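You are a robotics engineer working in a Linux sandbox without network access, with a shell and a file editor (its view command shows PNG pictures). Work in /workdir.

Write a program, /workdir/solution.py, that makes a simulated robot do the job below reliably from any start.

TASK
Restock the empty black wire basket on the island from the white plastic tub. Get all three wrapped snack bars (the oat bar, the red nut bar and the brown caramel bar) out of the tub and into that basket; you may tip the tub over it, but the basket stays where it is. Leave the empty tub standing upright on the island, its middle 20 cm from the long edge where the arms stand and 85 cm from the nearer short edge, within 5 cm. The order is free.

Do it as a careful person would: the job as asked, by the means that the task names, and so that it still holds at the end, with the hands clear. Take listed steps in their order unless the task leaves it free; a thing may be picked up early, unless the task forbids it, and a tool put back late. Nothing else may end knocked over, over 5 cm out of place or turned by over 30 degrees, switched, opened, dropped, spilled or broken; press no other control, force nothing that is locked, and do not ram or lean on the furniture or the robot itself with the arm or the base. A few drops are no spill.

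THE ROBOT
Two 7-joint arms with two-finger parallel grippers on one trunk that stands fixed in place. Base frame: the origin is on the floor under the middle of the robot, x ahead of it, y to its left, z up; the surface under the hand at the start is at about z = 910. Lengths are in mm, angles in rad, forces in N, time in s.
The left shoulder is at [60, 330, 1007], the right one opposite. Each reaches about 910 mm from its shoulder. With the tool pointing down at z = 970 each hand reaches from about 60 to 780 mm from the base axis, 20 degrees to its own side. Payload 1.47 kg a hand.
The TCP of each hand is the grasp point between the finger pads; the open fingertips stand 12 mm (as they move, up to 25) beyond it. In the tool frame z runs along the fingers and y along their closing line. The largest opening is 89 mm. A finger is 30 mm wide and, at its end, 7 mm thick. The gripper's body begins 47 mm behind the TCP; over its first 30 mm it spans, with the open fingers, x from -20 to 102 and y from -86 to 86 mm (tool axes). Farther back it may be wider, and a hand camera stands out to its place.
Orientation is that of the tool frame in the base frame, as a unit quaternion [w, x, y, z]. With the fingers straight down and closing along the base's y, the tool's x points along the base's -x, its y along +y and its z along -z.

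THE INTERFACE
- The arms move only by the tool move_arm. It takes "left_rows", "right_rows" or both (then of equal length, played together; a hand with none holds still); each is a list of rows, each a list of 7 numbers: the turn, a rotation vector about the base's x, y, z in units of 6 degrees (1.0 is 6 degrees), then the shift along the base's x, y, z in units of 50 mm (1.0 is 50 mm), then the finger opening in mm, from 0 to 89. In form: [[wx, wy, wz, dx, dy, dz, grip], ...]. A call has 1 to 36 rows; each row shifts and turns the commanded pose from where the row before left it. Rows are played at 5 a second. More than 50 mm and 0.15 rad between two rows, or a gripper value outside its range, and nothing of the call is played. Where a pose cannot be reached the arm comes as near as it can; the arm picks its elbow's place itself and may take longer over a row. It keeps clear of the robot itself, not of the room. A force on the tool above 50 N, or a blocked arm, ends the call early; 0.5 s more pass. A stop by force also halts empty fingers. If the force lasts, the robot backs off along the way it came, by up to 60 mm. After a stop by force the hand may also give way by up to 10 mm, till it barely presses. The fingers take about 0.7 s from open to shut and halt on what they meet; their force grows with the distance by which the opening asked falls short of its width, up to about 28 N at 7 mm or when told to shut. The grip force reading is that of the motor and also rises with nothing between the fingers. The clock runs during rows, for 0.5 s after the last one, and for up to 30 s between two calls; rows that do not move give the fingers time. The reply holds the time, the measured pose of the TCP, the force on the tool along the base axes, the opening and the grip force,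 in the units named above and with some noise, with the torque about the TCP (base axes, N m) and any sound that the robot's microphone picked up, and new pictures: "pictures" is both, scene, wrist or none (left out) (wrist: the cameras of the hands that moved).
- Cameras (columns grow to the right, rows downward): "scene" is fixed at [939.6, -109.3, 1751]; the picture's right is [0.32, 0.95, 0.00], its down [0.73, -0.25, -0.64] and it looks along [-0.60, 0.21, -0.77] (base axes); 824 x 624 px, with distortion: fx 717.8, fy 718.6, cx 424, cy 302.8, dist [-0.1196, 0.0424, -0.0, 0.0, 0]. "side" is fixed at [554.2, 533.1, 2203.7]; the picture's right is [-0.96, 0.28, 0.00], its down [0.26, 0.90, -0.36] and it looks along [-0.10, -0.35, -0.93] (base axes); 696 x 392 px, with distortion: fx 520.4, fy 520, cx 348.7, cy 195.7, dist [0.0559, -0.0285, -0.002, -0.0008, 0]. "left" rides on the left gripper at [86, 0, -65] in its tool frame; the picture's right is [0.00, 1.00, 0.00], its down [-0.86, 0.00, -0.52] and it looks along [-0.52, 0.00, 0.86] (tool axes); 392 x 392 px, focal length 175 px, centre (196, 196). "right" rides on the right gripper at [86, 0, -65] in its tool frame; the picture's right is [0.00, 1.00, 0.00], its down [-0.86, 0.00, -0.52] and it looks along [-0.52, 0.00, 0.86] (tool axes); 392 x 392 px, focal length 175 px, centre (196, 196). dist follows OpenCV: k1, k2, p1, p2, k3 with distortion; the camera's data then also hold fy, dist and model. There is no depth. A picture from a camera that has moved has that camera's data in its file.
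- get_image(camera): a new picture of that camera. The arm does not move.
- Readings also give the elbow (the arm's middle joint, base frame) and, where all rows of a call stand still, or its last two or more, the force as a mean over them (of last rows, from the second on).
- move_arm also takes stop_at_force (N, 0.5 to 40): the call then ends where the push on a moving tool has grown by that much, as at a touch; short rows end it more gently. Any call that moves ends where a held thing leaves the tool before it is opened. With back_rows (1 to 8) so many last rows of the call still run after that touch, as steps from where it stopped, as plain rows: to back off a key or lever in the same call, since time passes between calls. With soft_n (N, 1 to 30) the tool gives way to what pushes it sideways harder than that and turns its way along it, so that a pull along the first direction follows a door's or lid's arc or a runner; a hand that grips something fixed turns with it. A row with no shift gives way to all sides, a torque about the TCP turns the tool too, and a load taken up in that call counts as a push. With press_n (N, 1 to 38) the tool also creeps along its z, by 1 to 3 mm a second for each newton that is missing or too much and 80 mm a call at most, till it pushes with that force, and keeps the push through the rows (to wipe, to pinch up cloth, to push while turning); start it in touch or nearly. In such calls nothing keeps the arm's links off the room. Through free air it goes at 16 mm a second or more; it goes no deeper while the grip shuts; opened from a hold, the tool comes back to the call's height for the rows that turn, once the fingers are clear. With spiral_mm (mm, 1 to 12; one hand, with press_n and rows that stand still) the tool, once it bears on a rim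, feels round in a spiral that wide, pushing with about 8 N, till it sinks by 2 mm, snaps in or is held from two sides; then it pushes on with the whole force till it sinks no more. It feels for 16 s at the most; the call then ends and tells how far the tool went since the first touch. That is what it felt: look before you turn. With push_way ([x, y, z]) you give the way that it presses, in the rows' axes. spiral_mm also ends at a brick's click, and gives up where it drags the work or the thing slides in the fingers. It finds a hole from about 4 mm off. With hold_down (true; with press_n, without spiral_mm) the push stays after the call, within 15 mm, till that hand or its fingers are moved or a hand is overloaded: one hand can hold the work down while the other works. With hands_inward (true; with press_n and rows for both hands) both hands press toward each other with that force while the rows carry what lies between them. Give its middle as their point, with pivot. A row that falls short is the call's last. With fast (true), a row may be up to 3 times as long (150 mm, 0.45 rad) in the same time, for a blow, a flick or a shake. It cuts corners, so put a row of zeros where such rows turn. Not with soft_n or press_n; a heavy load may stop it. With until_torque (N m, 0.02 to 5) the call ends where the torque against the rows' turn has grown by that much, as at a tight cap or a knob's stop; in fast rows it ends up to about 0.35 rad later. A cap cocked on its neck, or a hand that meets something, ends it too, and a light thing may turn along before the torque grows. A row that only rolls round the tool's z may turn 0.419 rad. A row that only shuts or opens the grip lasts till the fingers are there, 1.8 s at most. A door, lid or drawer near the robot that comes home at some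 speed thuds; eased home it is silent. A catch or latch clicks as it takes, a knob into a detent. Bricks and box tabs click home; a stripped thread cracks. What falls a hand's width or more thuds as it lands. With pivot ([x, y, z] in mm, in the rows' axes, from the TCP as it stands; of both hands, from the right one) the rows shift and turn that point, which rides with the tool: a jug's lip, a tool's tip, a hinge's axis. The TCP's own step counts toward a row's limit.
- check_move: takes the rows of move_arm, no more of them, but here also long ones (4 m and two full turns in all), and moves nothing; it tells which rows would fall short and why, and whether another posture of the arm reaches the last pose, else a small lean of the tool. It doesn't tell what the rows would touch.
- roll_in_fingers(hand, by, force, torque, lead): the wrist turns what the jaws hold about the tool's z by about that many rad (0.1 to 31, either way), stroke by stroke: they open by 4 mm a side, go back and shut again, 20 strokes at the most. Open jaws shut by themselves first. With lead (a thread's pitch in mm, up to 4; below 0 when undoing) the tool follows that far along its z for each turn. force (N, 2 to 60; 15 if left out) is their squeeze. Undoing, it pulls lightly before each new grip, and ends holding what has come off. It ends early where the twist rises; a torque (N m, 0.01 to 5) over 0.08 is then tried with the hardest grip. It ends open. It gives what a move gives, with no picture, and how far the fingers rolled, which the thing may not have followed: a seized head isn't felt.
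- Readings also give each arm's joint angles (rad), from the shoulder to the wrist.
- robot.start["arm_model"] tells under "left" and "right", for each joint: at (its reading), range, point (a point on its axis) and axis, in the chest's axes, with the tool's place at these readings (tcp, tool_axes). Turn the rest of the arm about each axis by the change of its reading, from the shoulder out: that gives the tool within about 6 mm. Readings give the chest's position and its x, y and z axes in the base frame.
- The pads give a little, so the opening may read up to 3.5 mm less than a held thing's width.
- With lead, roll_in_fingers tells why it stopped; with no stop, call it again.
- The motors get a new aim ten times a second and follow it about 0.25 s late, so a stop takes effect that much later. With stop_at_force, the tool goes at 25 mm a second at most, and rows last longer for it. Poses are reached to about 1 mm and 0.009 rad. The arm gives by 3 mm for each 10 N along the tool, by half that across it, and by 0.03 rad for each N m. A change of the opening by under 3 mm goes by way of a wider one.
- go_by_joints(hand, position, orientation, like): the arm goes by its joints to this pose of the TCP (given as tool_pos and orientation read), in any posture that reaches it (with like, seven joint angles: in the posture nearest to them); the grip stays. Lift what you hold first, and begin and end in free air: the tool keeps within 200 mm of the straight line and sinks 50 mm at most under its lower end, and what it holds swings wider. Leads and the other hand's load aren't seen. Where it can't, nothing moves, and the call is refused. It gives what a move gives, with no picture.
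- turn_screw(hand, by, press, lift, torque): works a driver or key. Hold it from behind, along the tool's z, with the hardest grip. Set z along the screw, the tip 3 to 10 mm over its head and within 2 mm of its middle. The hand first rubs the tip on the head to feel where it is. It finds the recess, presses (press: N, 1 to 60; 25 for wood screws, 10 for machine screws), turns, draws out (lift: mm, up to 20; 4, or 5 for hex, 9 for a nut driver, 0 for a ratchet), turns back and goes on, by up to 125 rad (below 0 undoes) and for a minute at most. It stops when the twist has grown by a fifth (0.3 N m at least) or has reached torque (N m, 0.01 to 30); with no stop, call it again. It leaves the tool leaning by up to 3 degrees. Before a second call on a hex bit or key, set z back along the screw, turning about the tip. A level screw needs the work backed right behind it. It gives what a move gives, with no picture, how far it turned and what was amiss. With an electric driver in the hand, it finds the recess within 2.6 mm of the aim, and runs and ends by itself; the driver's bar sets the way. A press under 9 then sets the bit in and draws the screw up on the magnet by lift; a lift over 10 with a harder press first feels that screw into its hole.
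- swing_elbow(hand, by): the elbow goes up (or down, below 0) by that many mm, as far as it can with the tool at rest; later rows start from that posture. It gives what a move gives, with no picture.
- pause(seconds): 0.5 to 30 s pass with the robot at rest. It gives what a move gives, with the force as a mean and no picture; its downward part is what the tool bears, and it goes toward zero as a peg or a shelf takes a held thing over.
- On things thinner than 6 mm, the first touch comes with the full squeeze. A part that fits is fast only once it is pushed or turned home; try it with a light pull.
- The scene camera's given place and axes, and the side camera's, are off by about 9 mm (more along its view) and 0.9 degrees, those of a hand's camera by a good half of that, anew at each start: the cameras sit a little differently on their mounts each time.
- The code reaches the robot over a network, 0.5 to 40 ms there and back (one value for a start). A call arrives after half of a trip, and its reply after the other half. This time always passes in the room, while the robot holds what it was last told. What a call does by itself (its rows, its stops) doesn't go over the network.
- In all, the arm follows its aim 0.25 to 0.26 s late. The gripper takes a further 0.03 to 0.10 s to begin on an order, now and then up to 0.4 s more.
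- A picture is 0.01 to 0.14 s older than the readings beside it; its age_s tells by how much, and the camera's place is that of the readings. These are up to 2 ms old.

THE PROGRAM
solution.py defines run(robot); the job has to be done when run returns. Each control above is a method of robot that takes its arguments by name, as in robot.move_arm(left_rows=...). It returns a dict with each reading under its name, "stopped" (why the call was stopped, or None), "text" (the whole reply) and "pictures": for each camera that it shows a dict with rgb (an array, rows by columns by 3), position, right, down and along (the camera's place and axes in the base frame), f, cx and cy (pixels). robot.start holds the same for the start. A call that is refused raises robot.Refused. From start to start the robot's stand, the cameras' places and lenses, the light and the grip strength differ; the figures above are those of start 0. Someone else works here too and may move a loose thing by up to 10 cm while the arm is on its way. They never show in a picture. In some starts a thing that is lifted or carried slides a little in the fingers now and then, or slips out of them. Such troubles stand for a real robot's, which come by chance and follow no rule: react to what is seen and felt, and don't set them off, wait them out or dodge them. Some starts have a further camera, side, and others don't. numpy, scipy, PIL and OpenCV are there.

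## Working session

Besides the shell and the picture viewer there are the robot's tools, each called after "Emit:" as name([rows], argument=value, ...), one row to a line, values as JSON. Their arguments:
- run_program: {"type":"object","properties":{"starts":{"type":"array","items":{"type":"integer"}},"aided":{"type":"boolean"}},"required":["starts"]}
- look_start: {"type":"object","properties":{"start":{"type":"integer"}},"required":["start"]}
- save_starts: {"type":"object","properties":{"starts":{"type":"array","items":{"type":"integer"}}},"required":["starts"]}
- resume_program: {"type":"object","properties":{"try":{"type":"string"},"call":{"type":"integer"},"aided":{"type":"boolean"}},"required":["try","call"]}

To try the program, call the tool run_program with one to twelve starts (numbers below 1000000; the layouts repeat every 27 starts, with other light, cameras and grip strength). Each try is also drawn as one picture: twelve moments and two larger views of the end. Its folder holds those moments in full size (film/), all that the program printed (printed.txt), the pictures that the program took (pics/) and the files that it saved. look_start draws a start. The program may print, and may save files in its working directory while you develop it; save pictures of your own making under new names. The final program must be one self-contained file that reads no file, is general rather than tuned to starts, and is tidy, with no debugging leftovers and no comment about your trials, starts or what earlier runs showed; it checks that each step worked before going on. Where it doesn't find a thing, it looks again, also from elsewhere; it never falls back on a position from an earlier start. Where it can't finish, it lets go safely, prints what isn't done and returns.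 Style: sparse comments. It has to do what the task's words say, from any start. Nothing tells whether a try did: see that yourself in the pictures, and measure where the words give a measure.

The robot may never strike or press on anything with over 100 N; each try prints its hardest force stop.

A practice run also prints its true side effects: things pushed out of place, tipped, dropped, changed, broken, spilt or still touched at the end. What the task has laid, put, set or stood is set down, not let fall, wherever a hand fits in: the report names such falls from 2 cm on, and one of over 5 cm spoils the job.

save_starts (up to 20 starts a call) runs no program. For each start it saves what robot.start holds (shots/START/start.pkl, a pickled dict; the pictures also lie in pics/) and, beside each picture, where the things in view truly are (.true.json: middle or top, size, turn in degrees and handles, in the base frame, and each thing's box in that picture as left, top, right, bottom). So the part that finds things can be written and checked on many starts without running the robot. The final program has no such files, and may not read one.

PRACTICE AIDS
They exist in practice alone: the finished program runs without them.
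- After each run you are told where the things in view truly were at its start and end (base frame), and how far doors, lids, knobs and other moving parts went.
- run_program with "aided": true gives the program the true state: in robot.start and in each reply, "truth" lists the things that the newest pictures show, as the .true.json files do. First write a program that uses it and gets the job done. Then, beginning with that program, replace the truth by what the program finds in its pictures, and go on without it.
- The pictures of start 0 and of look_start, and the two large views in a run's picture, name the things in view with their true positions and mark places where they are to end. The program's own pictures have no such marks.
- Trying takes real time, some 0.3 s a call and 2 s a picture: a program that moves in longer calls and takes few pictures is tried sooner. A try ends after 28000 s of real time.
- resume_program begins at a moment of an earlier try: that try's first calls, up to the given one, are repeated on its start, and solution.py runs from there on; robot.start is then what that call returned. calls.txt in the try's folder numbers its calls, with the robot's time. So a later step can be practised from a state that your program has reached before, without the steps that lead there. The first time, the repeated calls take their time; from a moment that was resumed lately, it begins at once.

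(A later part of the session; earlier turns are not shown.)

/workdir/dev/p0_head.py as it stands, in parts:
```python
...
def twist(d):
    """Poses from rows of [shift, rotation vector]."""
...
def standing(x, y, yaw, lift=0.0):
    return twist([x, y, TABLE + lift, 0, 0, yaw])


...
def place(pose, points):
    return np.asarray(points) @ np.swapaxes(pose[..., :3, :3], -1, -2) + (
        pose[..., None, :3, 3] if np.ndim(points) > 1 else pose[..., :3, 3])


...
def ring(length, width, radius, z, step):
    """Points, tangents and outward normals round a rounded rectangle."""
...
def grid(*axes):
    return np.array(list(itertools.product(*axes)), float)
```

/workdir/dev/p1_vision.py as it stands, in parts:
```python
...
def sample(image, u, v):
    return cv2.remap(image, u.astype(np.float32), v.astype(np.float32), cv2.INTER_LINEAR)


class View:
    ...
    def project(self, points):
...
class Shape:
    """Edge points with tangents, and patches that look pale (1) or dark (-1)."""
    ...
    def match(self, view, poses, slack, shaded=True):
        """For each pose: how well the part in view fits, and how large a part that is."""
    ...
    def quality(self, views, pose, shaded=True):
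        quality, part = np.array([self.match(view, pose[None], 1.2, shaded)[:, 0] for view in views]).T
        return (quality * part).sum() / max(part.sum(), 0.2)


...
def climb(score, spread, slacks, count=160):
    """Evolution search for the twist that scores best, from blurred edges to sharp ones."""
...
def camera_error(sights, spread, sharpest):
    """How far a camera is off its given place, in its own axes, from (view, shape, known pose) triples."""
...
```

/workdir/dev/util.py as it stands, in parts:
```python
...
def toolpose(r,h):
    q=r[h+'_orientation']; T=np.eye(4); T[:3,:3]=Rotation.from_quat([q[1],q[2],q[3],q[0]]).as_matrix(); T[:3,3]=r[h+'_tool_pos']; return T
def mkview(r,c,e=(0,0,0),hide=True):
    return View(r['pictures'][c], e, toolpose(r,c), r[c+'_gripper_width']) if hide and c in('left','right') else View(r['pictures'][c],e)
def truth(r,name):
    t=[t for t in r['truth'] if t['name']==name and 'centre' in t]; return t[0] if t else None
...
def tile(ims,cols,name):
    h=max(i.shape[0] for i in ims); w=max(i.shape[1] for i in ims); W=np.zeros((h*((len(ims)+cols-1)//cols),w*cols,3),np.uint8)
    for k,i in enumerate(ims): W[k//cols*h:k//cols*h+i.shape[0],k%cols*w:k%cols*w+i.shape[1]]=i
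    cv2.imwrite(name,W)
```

View /tmp/a.png

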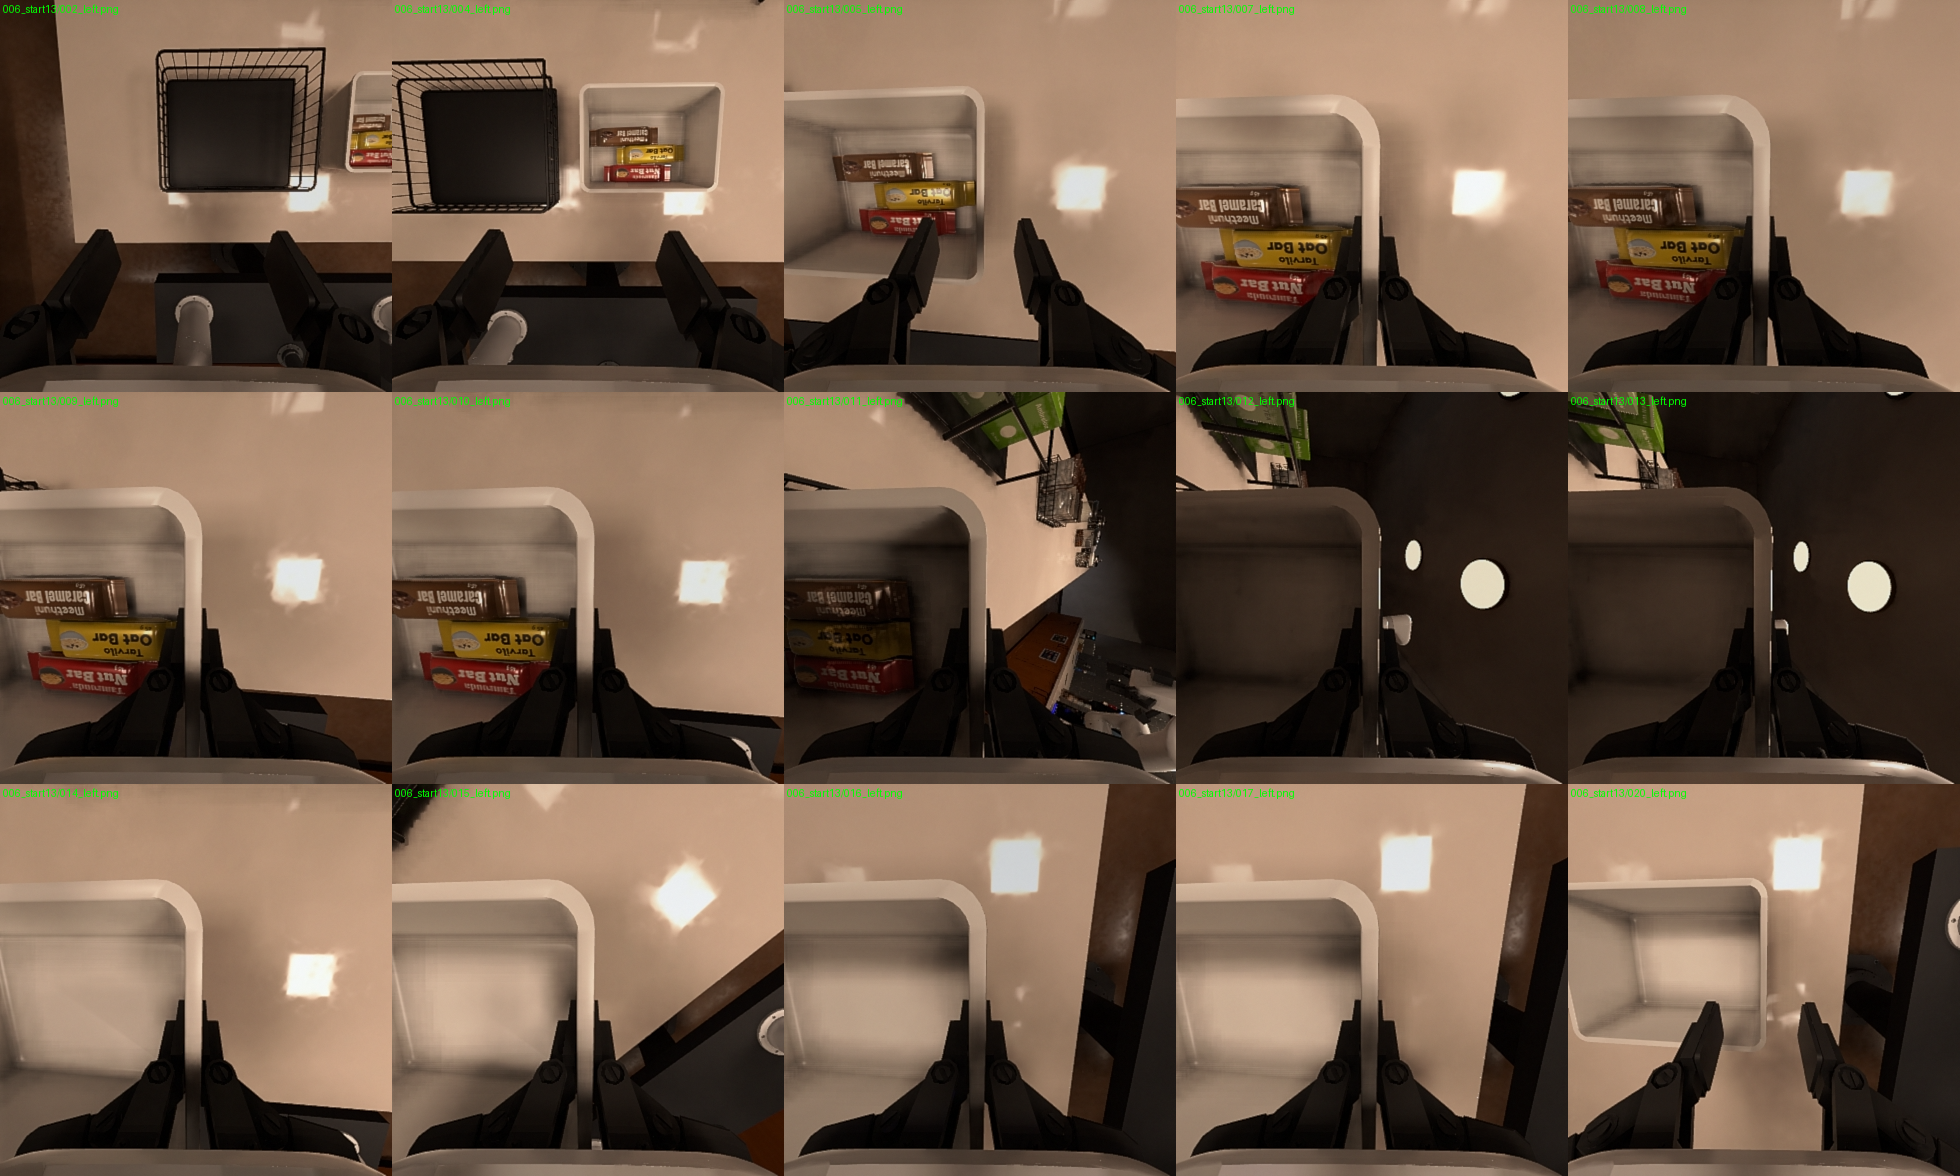

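View /tmp/b.png

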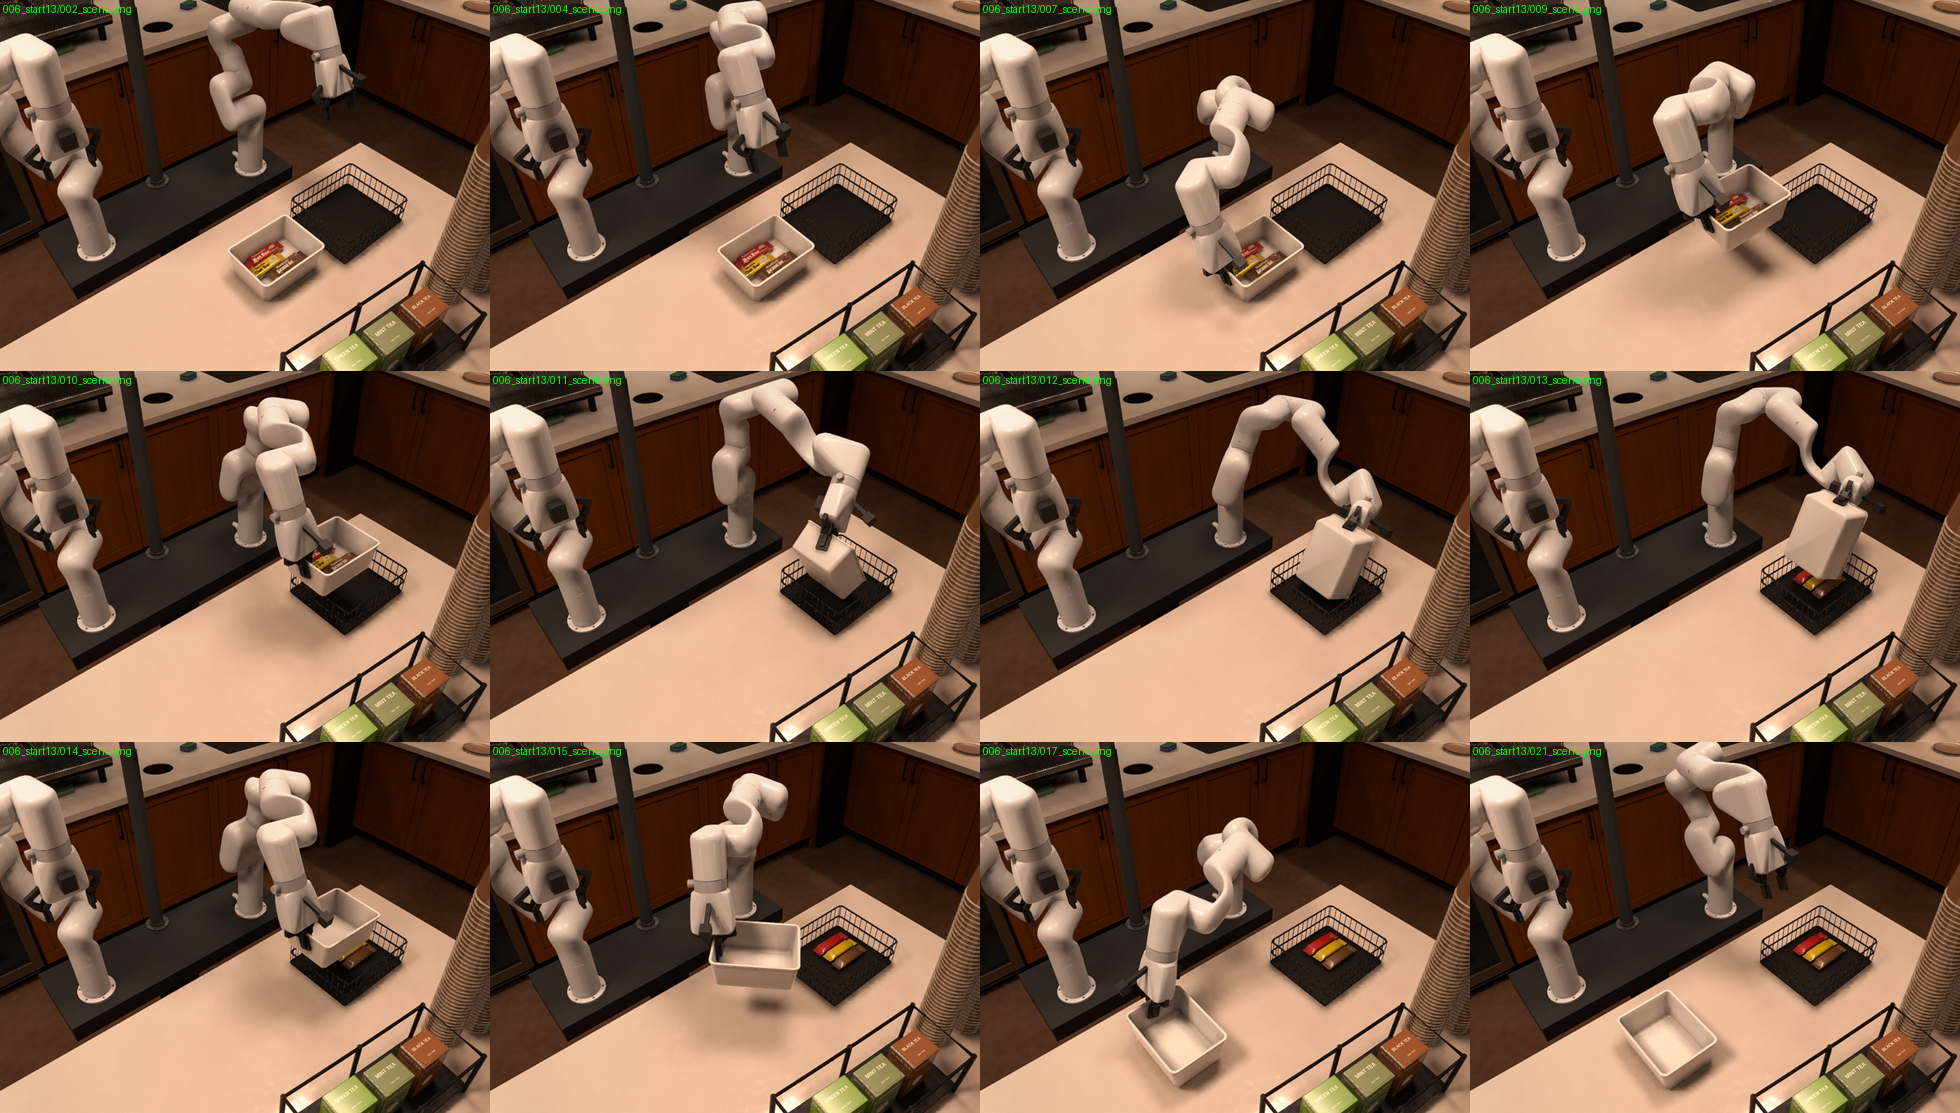

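```bash
cd /workdir; cat > dev/t7.py <<'EOF'
exec(open('/workdir/dev/util.py').read())
def rim_shape():
    rings=[ring(TUB[0]+3,TUB[1]+1.5,14,TUB[2],2.5),ring(TUB[0]-8,TUB[1]-9.5,8.5,TUB[2],2.5)]
    return Shape(np.concatenate([r[0] for r in rings]),np.concatenate([r[1] for r in rings]),np.zeros((1,3)),[0])
RIM=rim_shape()
def track(near,far,tool,grip):
    def score(d,slack):
        poses=tool@twist(d)@grip
        return (RIM.match(near,poses,slack*.7,False)[0]*.6+TUB_SHAPES[1].score(far,poses,slack*1.5,False)
                -0.002*((d/[15,1,30,1,4,1])**2).sum(1))
    starts=grid(np.arange(-24,25,3),[0],np.arange(0,52,3),[0],[0],[0])
    fits=score(starts,2)
    tries=[np.zeros(6)]
    for base in (np.zeros(6),starts[np.argmax(fits)]):
        tries.append(base+climb(lambda d,slack:score(base+d,slack),[2,.5,3,.5,1.5,.5],(2,2,2,1,1,1,1,1)))
    s=score(np.array(tries),1); s[0]+=.03
    k=np.argmax(s)
    G=twist(tries[k])@grip
    return G,RIM.match(near,(tool@G)[None],.7,False)[0][0],TUB_SHAPES[1].quality(far,tool@G,False)
if __name__=='__main__':
  for run,s in [('005',s) for s in (2,7,9,10,4)]+[('006',s) for s in (13,15,17,18,20,21,22)]:
    L=pickle.load(open(f'runs/{run}_start{s}/log.pkl','rb'))
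    t0=time.time()
    op=[r for r in L if 'left' in r['pictures'] and r['left_gripper_width']>85]
    e=camera_error([(mkview(r,'left',hide=False),FINGER_SHAPE,toolpose(r,'left')) for r in op],np.array([5,5,9.]),.6)
    held=[r for r in L if 'left' in r['pictures'] and 1<r['left_gripper_width']<6]
    r=held[0]; tt=truth(r,'white tub')['centre']; T=standing(tt[0],tt[1],90); B=standing(tt[0]+1,tt[1]+280,90); C=standing(tt[0]+1-230,tt[1]+620,0)
    v=mkview(op[0],'scene'); es=camera_error([(v,TUB_SHAPES[1],T),(v,BASKET_SHAPES[1],B),(v,CORNER_SHAPES[1],C)],np.array([15,15,15.]),1.5)
    de=camera_error([(mkview(r,'left',e),RIM,T)],np.array([2,2,3.]),.7)
    G=inv(toolpose(r,'left'))@T; G0=G; o=[]
    for r in held:
        tool=toolpose(r,'left')
        G,q,q2=track(mkview(r,'left',e+de),[mkview(r,'scene',es)],tool,G)
        tr=truth(r,'white tub')
        if tr: o.append(f"{np.linalg.norm(place(tool@G0,[0,0,42.5])-tr['centre']):.0f}>{np.linalg.norm(place(tool@G,[0,0,42.5])-tr['centre']):.0f}/{q:.1f}/{q2:.1f}")
    print(run,s,*o, es.round(),de.round(1),round(time.time()-t0,1))
EOF
python3 dev/t7.py
```

```text
005 2 0>3/0.8/0.6 37>4/0.8/0.6 33>2/0.5/0.4 55>4/0.6/0.3 38>3/0.6/0.5 [ 0.  9. 21.] [-2.5  0.7  0.5] 2.8
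005 7 0>2/0.8/0.5 2>2/0.8/0.4 4>1/0.5/0.6 9>1/0.8/0.5 [ -5. -14.   2.] [-2.3  0.8  0.5] 2.5
005 9 1>1/0.8/0.6 1>2/0.8/0.5 1>6/0.6/0.5 15>1/0.8/0.4 [-21.  11.  17.] [-2.  -0.2 -0. ] 2.4
005 10 0>0/0.8/0.4 7>2/0.8/0.5 8>6/0.5/0.3 6>3/0.7/0.5 [-19.  17.  10.] [-1.6 -1.3  0.7] 2.5
005 4 1>1/0.8/0.5 1>7/0.7/0.5 3>4/0.6/0.2 4>5/0.8/0.3 [ 3. 19. 30.] [-1.2 -0.2  0.5] 2.5
006 13 0>1/0.8/0.5 2>2/0.8/0.5 2>2/0.8/0.5 1>2/0.8/0.5 1>3/0.6/0.4 1>7/0.6/0.4 0>6/0.6/0.4 1>4/0.8/0.4 1>1/0.8/0.4 1>2/0.8/0.5 1>2/0.8/0.5 [ 2. -7.  2.] [-1.6  0.4 -0.3] 4.7
006 15 0>0/0.8/0.4 2>2/0.8/0.4 2>2/0.8/0.4 2>2/0.8/0.3 6>3/0.6/0.5 4>8/0.3/0.5 4>7/0.4/0.6 6>1/0.8/0.3 6>1/0.9/0.6 6>2/0.8/0.5 6>2/0.9/0.4 [ 12. -12. -28.] [-0.9 -0.4  0.1] 4.9
006 17 0>4/0.8/0.5 2>3/0.8/0.4 2>5/0.8/0.5 3>1/0.8/0.4 2>2/0.7/0.5 7>2/0.7/0.4 6>4/0.6/0.5 8>2/0.9/0.3 [ 6. -9. -2.] [-0.9 -0.5 -0.9] 3.9
006 18 0>2/0.8/0.6 2>1/0.8/0.6 2>1/0.7/0.5 2>3/0.8/0.5 1>3/0.7/0.6 6>5/0.6/0.6 1>5/0.5/0.6 6>2/0.8/0.5 10>1/0.8/0.6 9>10/0.7/0.5 9>13/0.8/0.5 [3. 8. 9.] [-1.1  0.4 -1.1] 4.8
006 20 0>2/0.8/0.5 2>4/0.8/0.4 2>3/0.8/0.4 1>2/0.8/0.4 1>6/0.6/0.3 4>11/0.4/0.5 5>11/0.4/0.5 6>9/0.5/0.5 5>4/0.8/0.4 6>2/0.7/0.6 5>2/0.6/0.6 [ -7. -10.  24.] [-0.5  0.5 -1.2] 4.9
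006 21 1>1/0.8/0.6 2>2/0.8/0.6 1>1/0.8/0.7 2>1/0.8/0.5 1>3/0.6/0.4 1>3/0.6/0.5 1>3/0.6/0.5 1>3/0.8/0.5 1>1/0.9/0.5 2>3/0.8/0.5 2>3/0.8/0.6 [1. 2. 8.] [-1.3  0.6 -1.4] 4.9
006 22 0>1/0.8/0.5 7>2/0.8/0.5 8>2/0.8/0.5 8>1/0.8/0.4 8>1/0.5/0.5 6>5/0.4/0.5 6>5/0.5/0.5 8>1/0.7/0.5 7>2/0.8/0.5 8>4/0.8/0.5 7>4/0.8/0.5 [  3. -12.  10.] [-1.4 -0.   0.3] 4.9
```

```bash
cd /workdir; cat > dev/t8.py <<'EOF'
exec(open('/workdir/dev/util.py').read())
ims=[];cl=[]
for run,s in [('006',s) for s in range(11,23)]:
    L=pickle.load(open(f'runs/{run}_start{s}/log.pkl','rb'))
    for r in (L[2],L[-1]):
        if 'left' not in r['pictures']: r=L[2]
        v=mkview(r,'left'); bars=[t for t in r['truth'] if t['name']=='snack bar' and 'centre' in t]
        c=np.mean([b['centre'] for b in bars],0)
        g=grid(np.arange(-110,110,2.)[::-1]+c[0],np.arange(-130,130,2.)[::-1]+c[1],[930])
        u,w,_=v.project(g.reshape(110,130,3)); t=sample(v.tone,u,w)
        ims.append(np.clip(t[...,::-1]*220,0,255).astype(np.uint8))
        R,G,B=t[...,0]+.02,t[...,1]+.02,t[...,2]+.02
        col=(B/R<.62)&(R-B>.08)
        h=(G-B)/(R-B+1e-3)
        o=np.zeros_like(ims[-1]); o[col&(h<.14)]=(0,0,255); o[col&(h>=.14)&(h<.6)]=(40,90,140); o[col&(h>=.6)]=(0,255,255)
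        ims.append(o)
tile([cv2.resize(i,None,fx=1.7,fy=1.7,interpolation=cv2.INTER_NEAREST) for i in ims],8,'/tmp/a.png')
import pprint; pprint.pprint(L[0]['truth'][:3]); 
s=pickle.load(open('shots/0/start.pkl','rb')); print([ (np.round(j['range'],2).tolist()) for j in s['arm_model']['left']['joints']] if 'joints' in s['arm_model']['left'] else s['arm_model']['left'])
EOF
python3 dev/t8.py
```

```text
[{'centre': [586.0, -4.0, 924.0],
  'foot_top_z': [914.0, 935.0],
  'name': 'snack bar',
  'size': [125.0, 34.0, 21.0],
  'tilt': 0,
  'yaw': 92.0},
 {'name': 'cookie basket',
  'size': [230.0, 190.0],
  'top': [600.0, 300.0, 915.0],
  'yaw': 90.0},
 {'centre': [618.0, 45.0, 924.0],
  'foot_top_z': [914.0, 935.0],
  'name': 'snack bar',
  'size': [125.0, 34.0, 21.0],
  'tilt': 0,
  'yaw': 92.0}]
{'at': [0.74508, -0.32114, -0.01484, 1.4776, -0.00506, 1.98531, -2.41205], 'range': [[-3.05433, 3.05433], [-2.02458, 2.05949], [-3.05433, 3.05433], [-0.05236, 3.15905], [-3.05433, 3.05433], [-1.65806, 3.10669], [-3.05433, 3.05433]], 'point': [[60.0, 330.0, 0.0], [60.0, 330.0, 0.0], [-8.0, 392.7, 278.0], [29.2, 359.5, 294.6], [240.0, 171.8, 503.4], [240.0, 171.8, 503.4], [296.7, 121.1, 406.4]], 'axis': [[0.0, 0.0, -1.0], [0.678, 0.735, 0.0], [0.232, -0.214, -0.9489], [0.6676, 0.7445, -0.0047], [-0.6827, 0.6097, -0.4026], [0.6661, 0.7459, 0.0], [0.0001, 0.0, 1.0]], 'slides': [False, False, False, False, False, False, False], 'tcp': [296.7, 121.2, 256.6], 'tool_axes': [[-1.0, -0.0005, 0.0001], [-0.0005, 1.0, 0.0], [-0.0001, 0.0, -1.0]]}
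```

View /tmp/a.png

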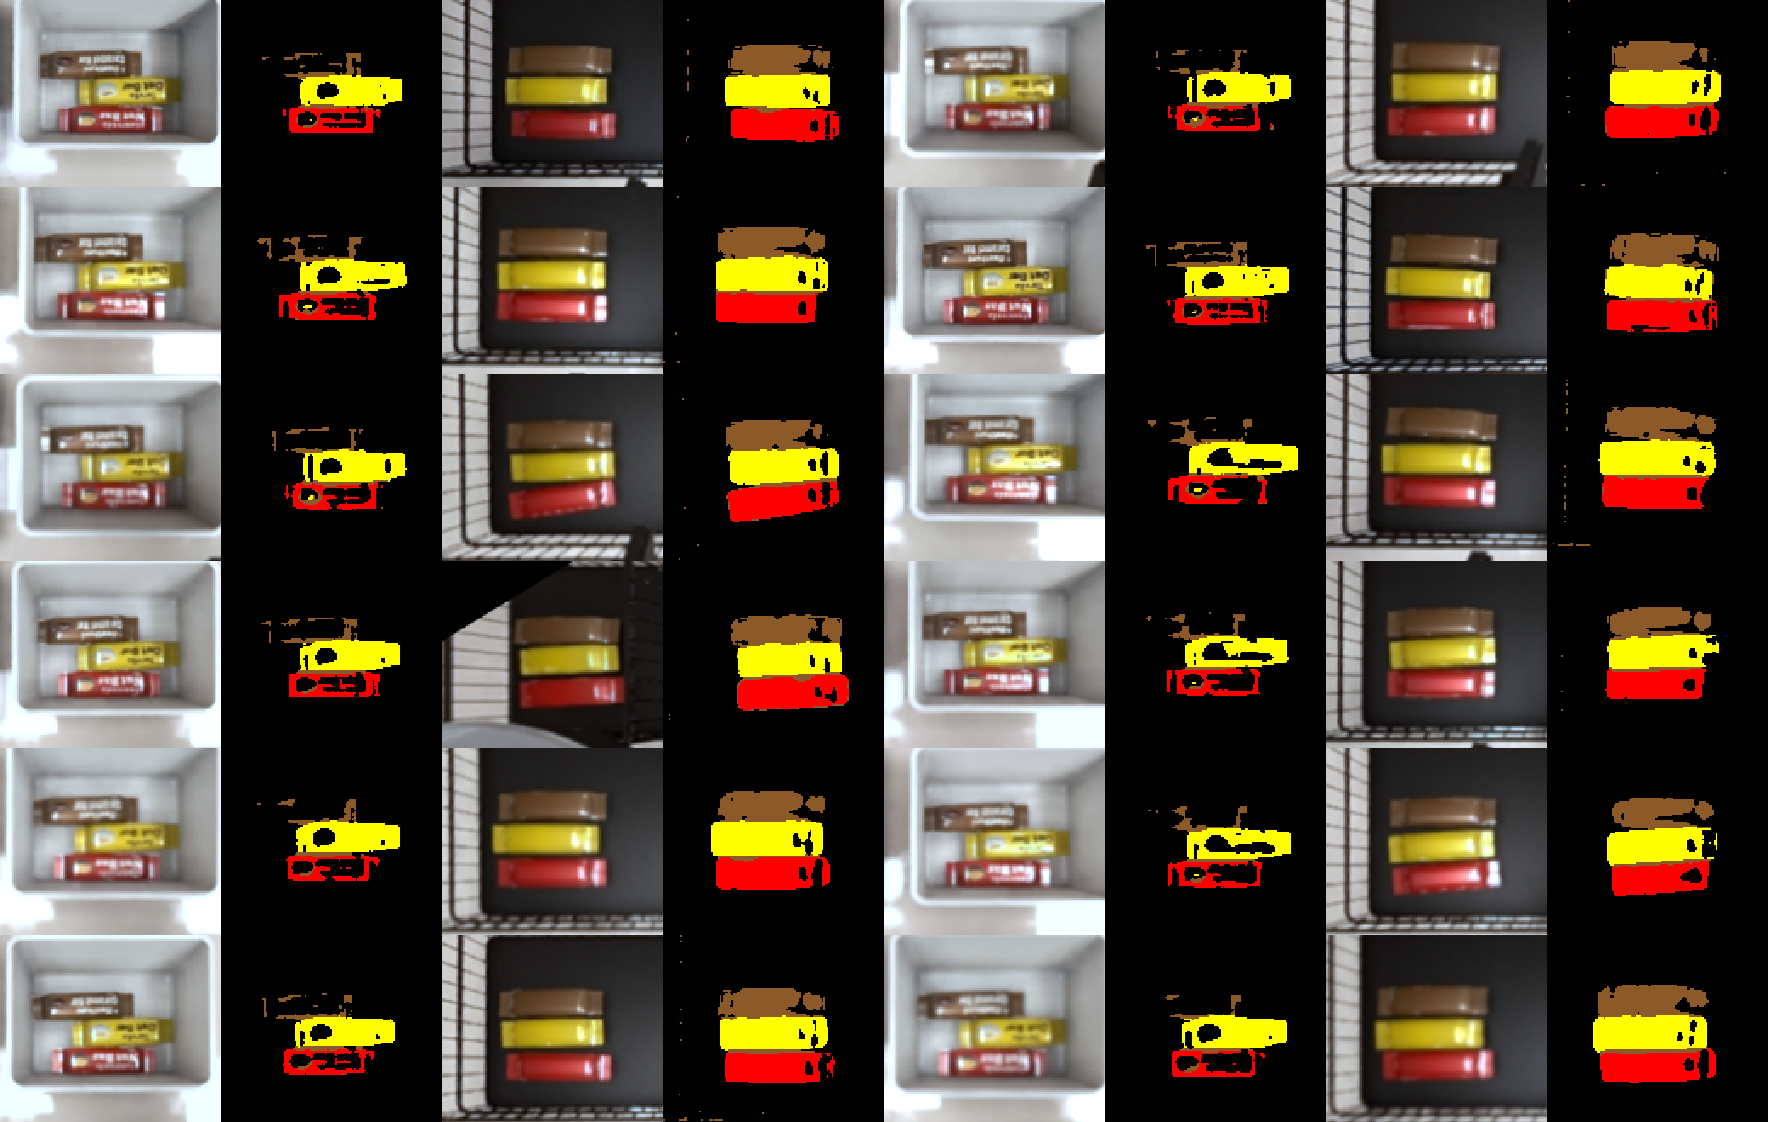

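```bash
cd /workdir; grep -h -m2 -i "fall short\|would\|reach" runs/006_start1[1-4]/log.txt | cut -c1-900; cat dev/chk.py | head -30; cat runs/006_start17/printed.txt | tail -30 | cut -c1-400
```

```text
{'stopped': None, 'text': 'left hand would fall short: row 1, 2 (row 1: the arm is stretched; short by 77.0 mm and 0.0 rad; no clear posture reaches the last pose from here)', 'left hand would fall short': 'row 1, 2 (row 1: the arm is stretched; short by 77.0 mm and 0.0 rad; no clear posture reaches the last pose from here)', 'truth': [{'name': 'snack bar', 'centre': [586.0, -5.0, 924.0], 'size': [125.0, 34.0, 21.0], 'yaw': 92.0, 'tilt': 0, 'foot_top_z': [914.0, 935.0]}, {'name': 'cookie basket', 'top': [600.0, 300.0, 915.0], 'size': [230.0, 190.0], 'yaw': 90.0}, {'name': 'snack bar', 'centre': [618.0, 45.0, 924.0], 'size': [125.0, 34.0, 21.0], 'yaw': 92.0, 'tilt': 0, 'foot_top_z': [914.0, 935.0]}, {'name': 'snack bar', 'centre': [551.0, 20.0, 924.0], 'size': [125.0, 34.0, 21.0], 'yaw': 90.0, 'tilt': 0, 'foot_top_z': [914.0, 935.0]}, {'name': 'white tub', 'centre': [599.0, 20.0, 952.0], 
{'stopped': None, 'text': 'left hand would fall short: row 1, 2 (row 1: the arm is stretched; short by 76.0 mm and 0.0 rad; no clear posture reaches the last pose from here)', 'left hand would fall short': 'row 1, 2 (row 1: the arm is stretched; short by 76.0 mm and 0.0 rad; no clear posture reaches the last pose from here)', 'truth': [{'name': 'snack bar', 'centre': [536.0, -5.0, 924.0], 'size': [125.0, 34.0, 21.0], 'yaw': 92.0, 'tilt': 0, 'foot_top_z': [914.0, 935.0]}, {'name': 'cookie basket', 'top': [550.0, 300.0, 915.0], 'size': [230.0, 190.0], 'yaw': 90.0}, {'name': 'snack bar', 'centre': [568.0, 45.0, 924.0], 'size': [125.0, 34.0, 21.0], 'yaw': 92.0, 'tilt': 0, 'foot_top_z': [914.0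, 935.0]}, {'name': 'snack bar', 'centre': [501.0, 20.0, 924.0], 'size': [125.0, 34.0, 21.0], 'yaw': 90.0, 'tilt': 0, 'foot_top_z': [914.0, 935.0]}, {'name': 'white tub', 'centre': [549.0, 20.0, 952.0], 
{'stopped': None, 'text': 'left hand would fall short: row 1, 2 (row 1: the arm is stretched; short by 77.0 mm and 0.0 rad; no clear posture reaches the last pose from here)', 'left hand would fall short': 'row 1, 2 (row 1: the arm is stretched; short by 77.0 mm and 0.0 rad; no clear posture reaches the last pose from here)', 'truth': [{'name': 'snack bar', 'centre': [586.0, -55.0, 924.0], 'size': [125.0, 34.0, 21.0], 'yaw': 92.0, 'tilt': 0, 'foot_top_z': [914.0, 935.0]}, {'name': 'cookie basket', 'top': [600.0, 250.0, 915.0], 'size': [230.0, 190.0], 'yaw': 90.0}, {'name': 'snack bar', 'centre': [618.0, -5.0, 924.0], 'size': [125.0, 34.0, 21.0], 'yaw': 92.0, 'tilt': 0, 'foot_top_z': [914.0, 935.0]}, {'name': 'snack bar', 'centre': [551.0, -30.0, 924.0], 'size': [125.0, 34.0, 21.0], 'yaw': 90.0, 'tilt': 0, 'foot_top_z': [914.0, 935.0]}, {'name': 'white tub', 'centre': [599.0, -30.0, 952.0
{'stopped': None, 'text': 'left hand would fall short: row 1, 2 (row 1: the arm is stretched; short by 77.0 mm and 0.0 rad; no clear posture reaches the last pose from here)', 'left hand would fall short': 'row 1, 2 (row 1: the arm is stretched; short by 77.0 mm and 0.0 rad; no clear posture reaches the last pose from here)', 'truth': [{'name': 'snack bar', 'centre': [586.0, -4.0, 924.0], 'size': [125.0, 34.0, 21.0], 'yaw': 92.0, 'tilt': 0, 'foot_top_z': [914.0, 935.0]}, {'name': 'cookie basket', 'top': [600.0, 300.0, 915.0], 'size': [230.0, 190.0], 'yaw': 90.0}, {'name': 'snack bar', 'centre': [618.0, 45.0, 924.0], 'size': [125.0, 34.0, 21.0], 'yaw': 92.0, 'tilt': 0, 'foot_top_z': [914.0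, 935.0]}, {'name': 'snack bar', 'centre': [551.0, 20.0, 924.0], 'size': [125.0, 34.0, 21.0], 'yaw': 90.0, 'tilt': 0, 'foot_top_z': [914.0, 935.0]}, {'name': 'white tub', 'centre': [599.0, 20.0, 952.0], 
import cv2,numpy as np
fs=['runs/006_start13/pics/004_left.png','runs/006_start17/pics/004_left.png','runs/006_start21/pics/004_left.png','runs/006_start15/pics/004_left.png']
rows=[]
for f in fs:
    im=cv2.imread(f).astype(np.float32); b=cv2.GaussianBlur(im,(0,0),1.5)+4
    ch=np.log(b[...,0]/b[...,2]); ch-=np.median(ch[20:240])
    rows.append(np.vstack([im[40:260],np.repeat(np.clip(128+ch*600,0,255)[40:260,:,None],3,2)]))
top=np.hstack(rows)
rows=[]
for s in (13,17,21,15):
    im=cv2.imread(f'shots/{s}/pics/000_scene.png').astype(np.float32); im=cv2.resize(im,(392,297),interpolation=cv2.INTER_AREA); b=cv2.GaussianBlur(im,(0,0),.8)+4
    ch=np.log(b[...,0]/b[...,2]); g=b.mean(2); ch-=np.median(ch[g>np.percentile(g,70)])
    rows.append(np.repeat(np.clip(128+ch*600,0,255)[:,:,None],3,2))
cv2.imwrite('pics/a.png',np.vstack([top,np.hstack(rows)]).astype(np.uint8))
a=cv2.resize(cv2.imread('runs/006_start17/pics/002_left.png')[50:210,115:300],None,fx=4,fy=4,interpolation=cv2.INTER_CUBIC)
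b=cv2.resize(cv2.imread('shots/15/pics/000_scene.png')[370:590,340:600],(756,640),interpolation=cv2.INTER_CUBIC)
cv2.imwrite('pics/b.png',np.hstack([a,b]))
lift[ -6. -94.  22.] t112[ -8. -94.  27.] LOST away t=40.0 None w=0.3 err=1
```

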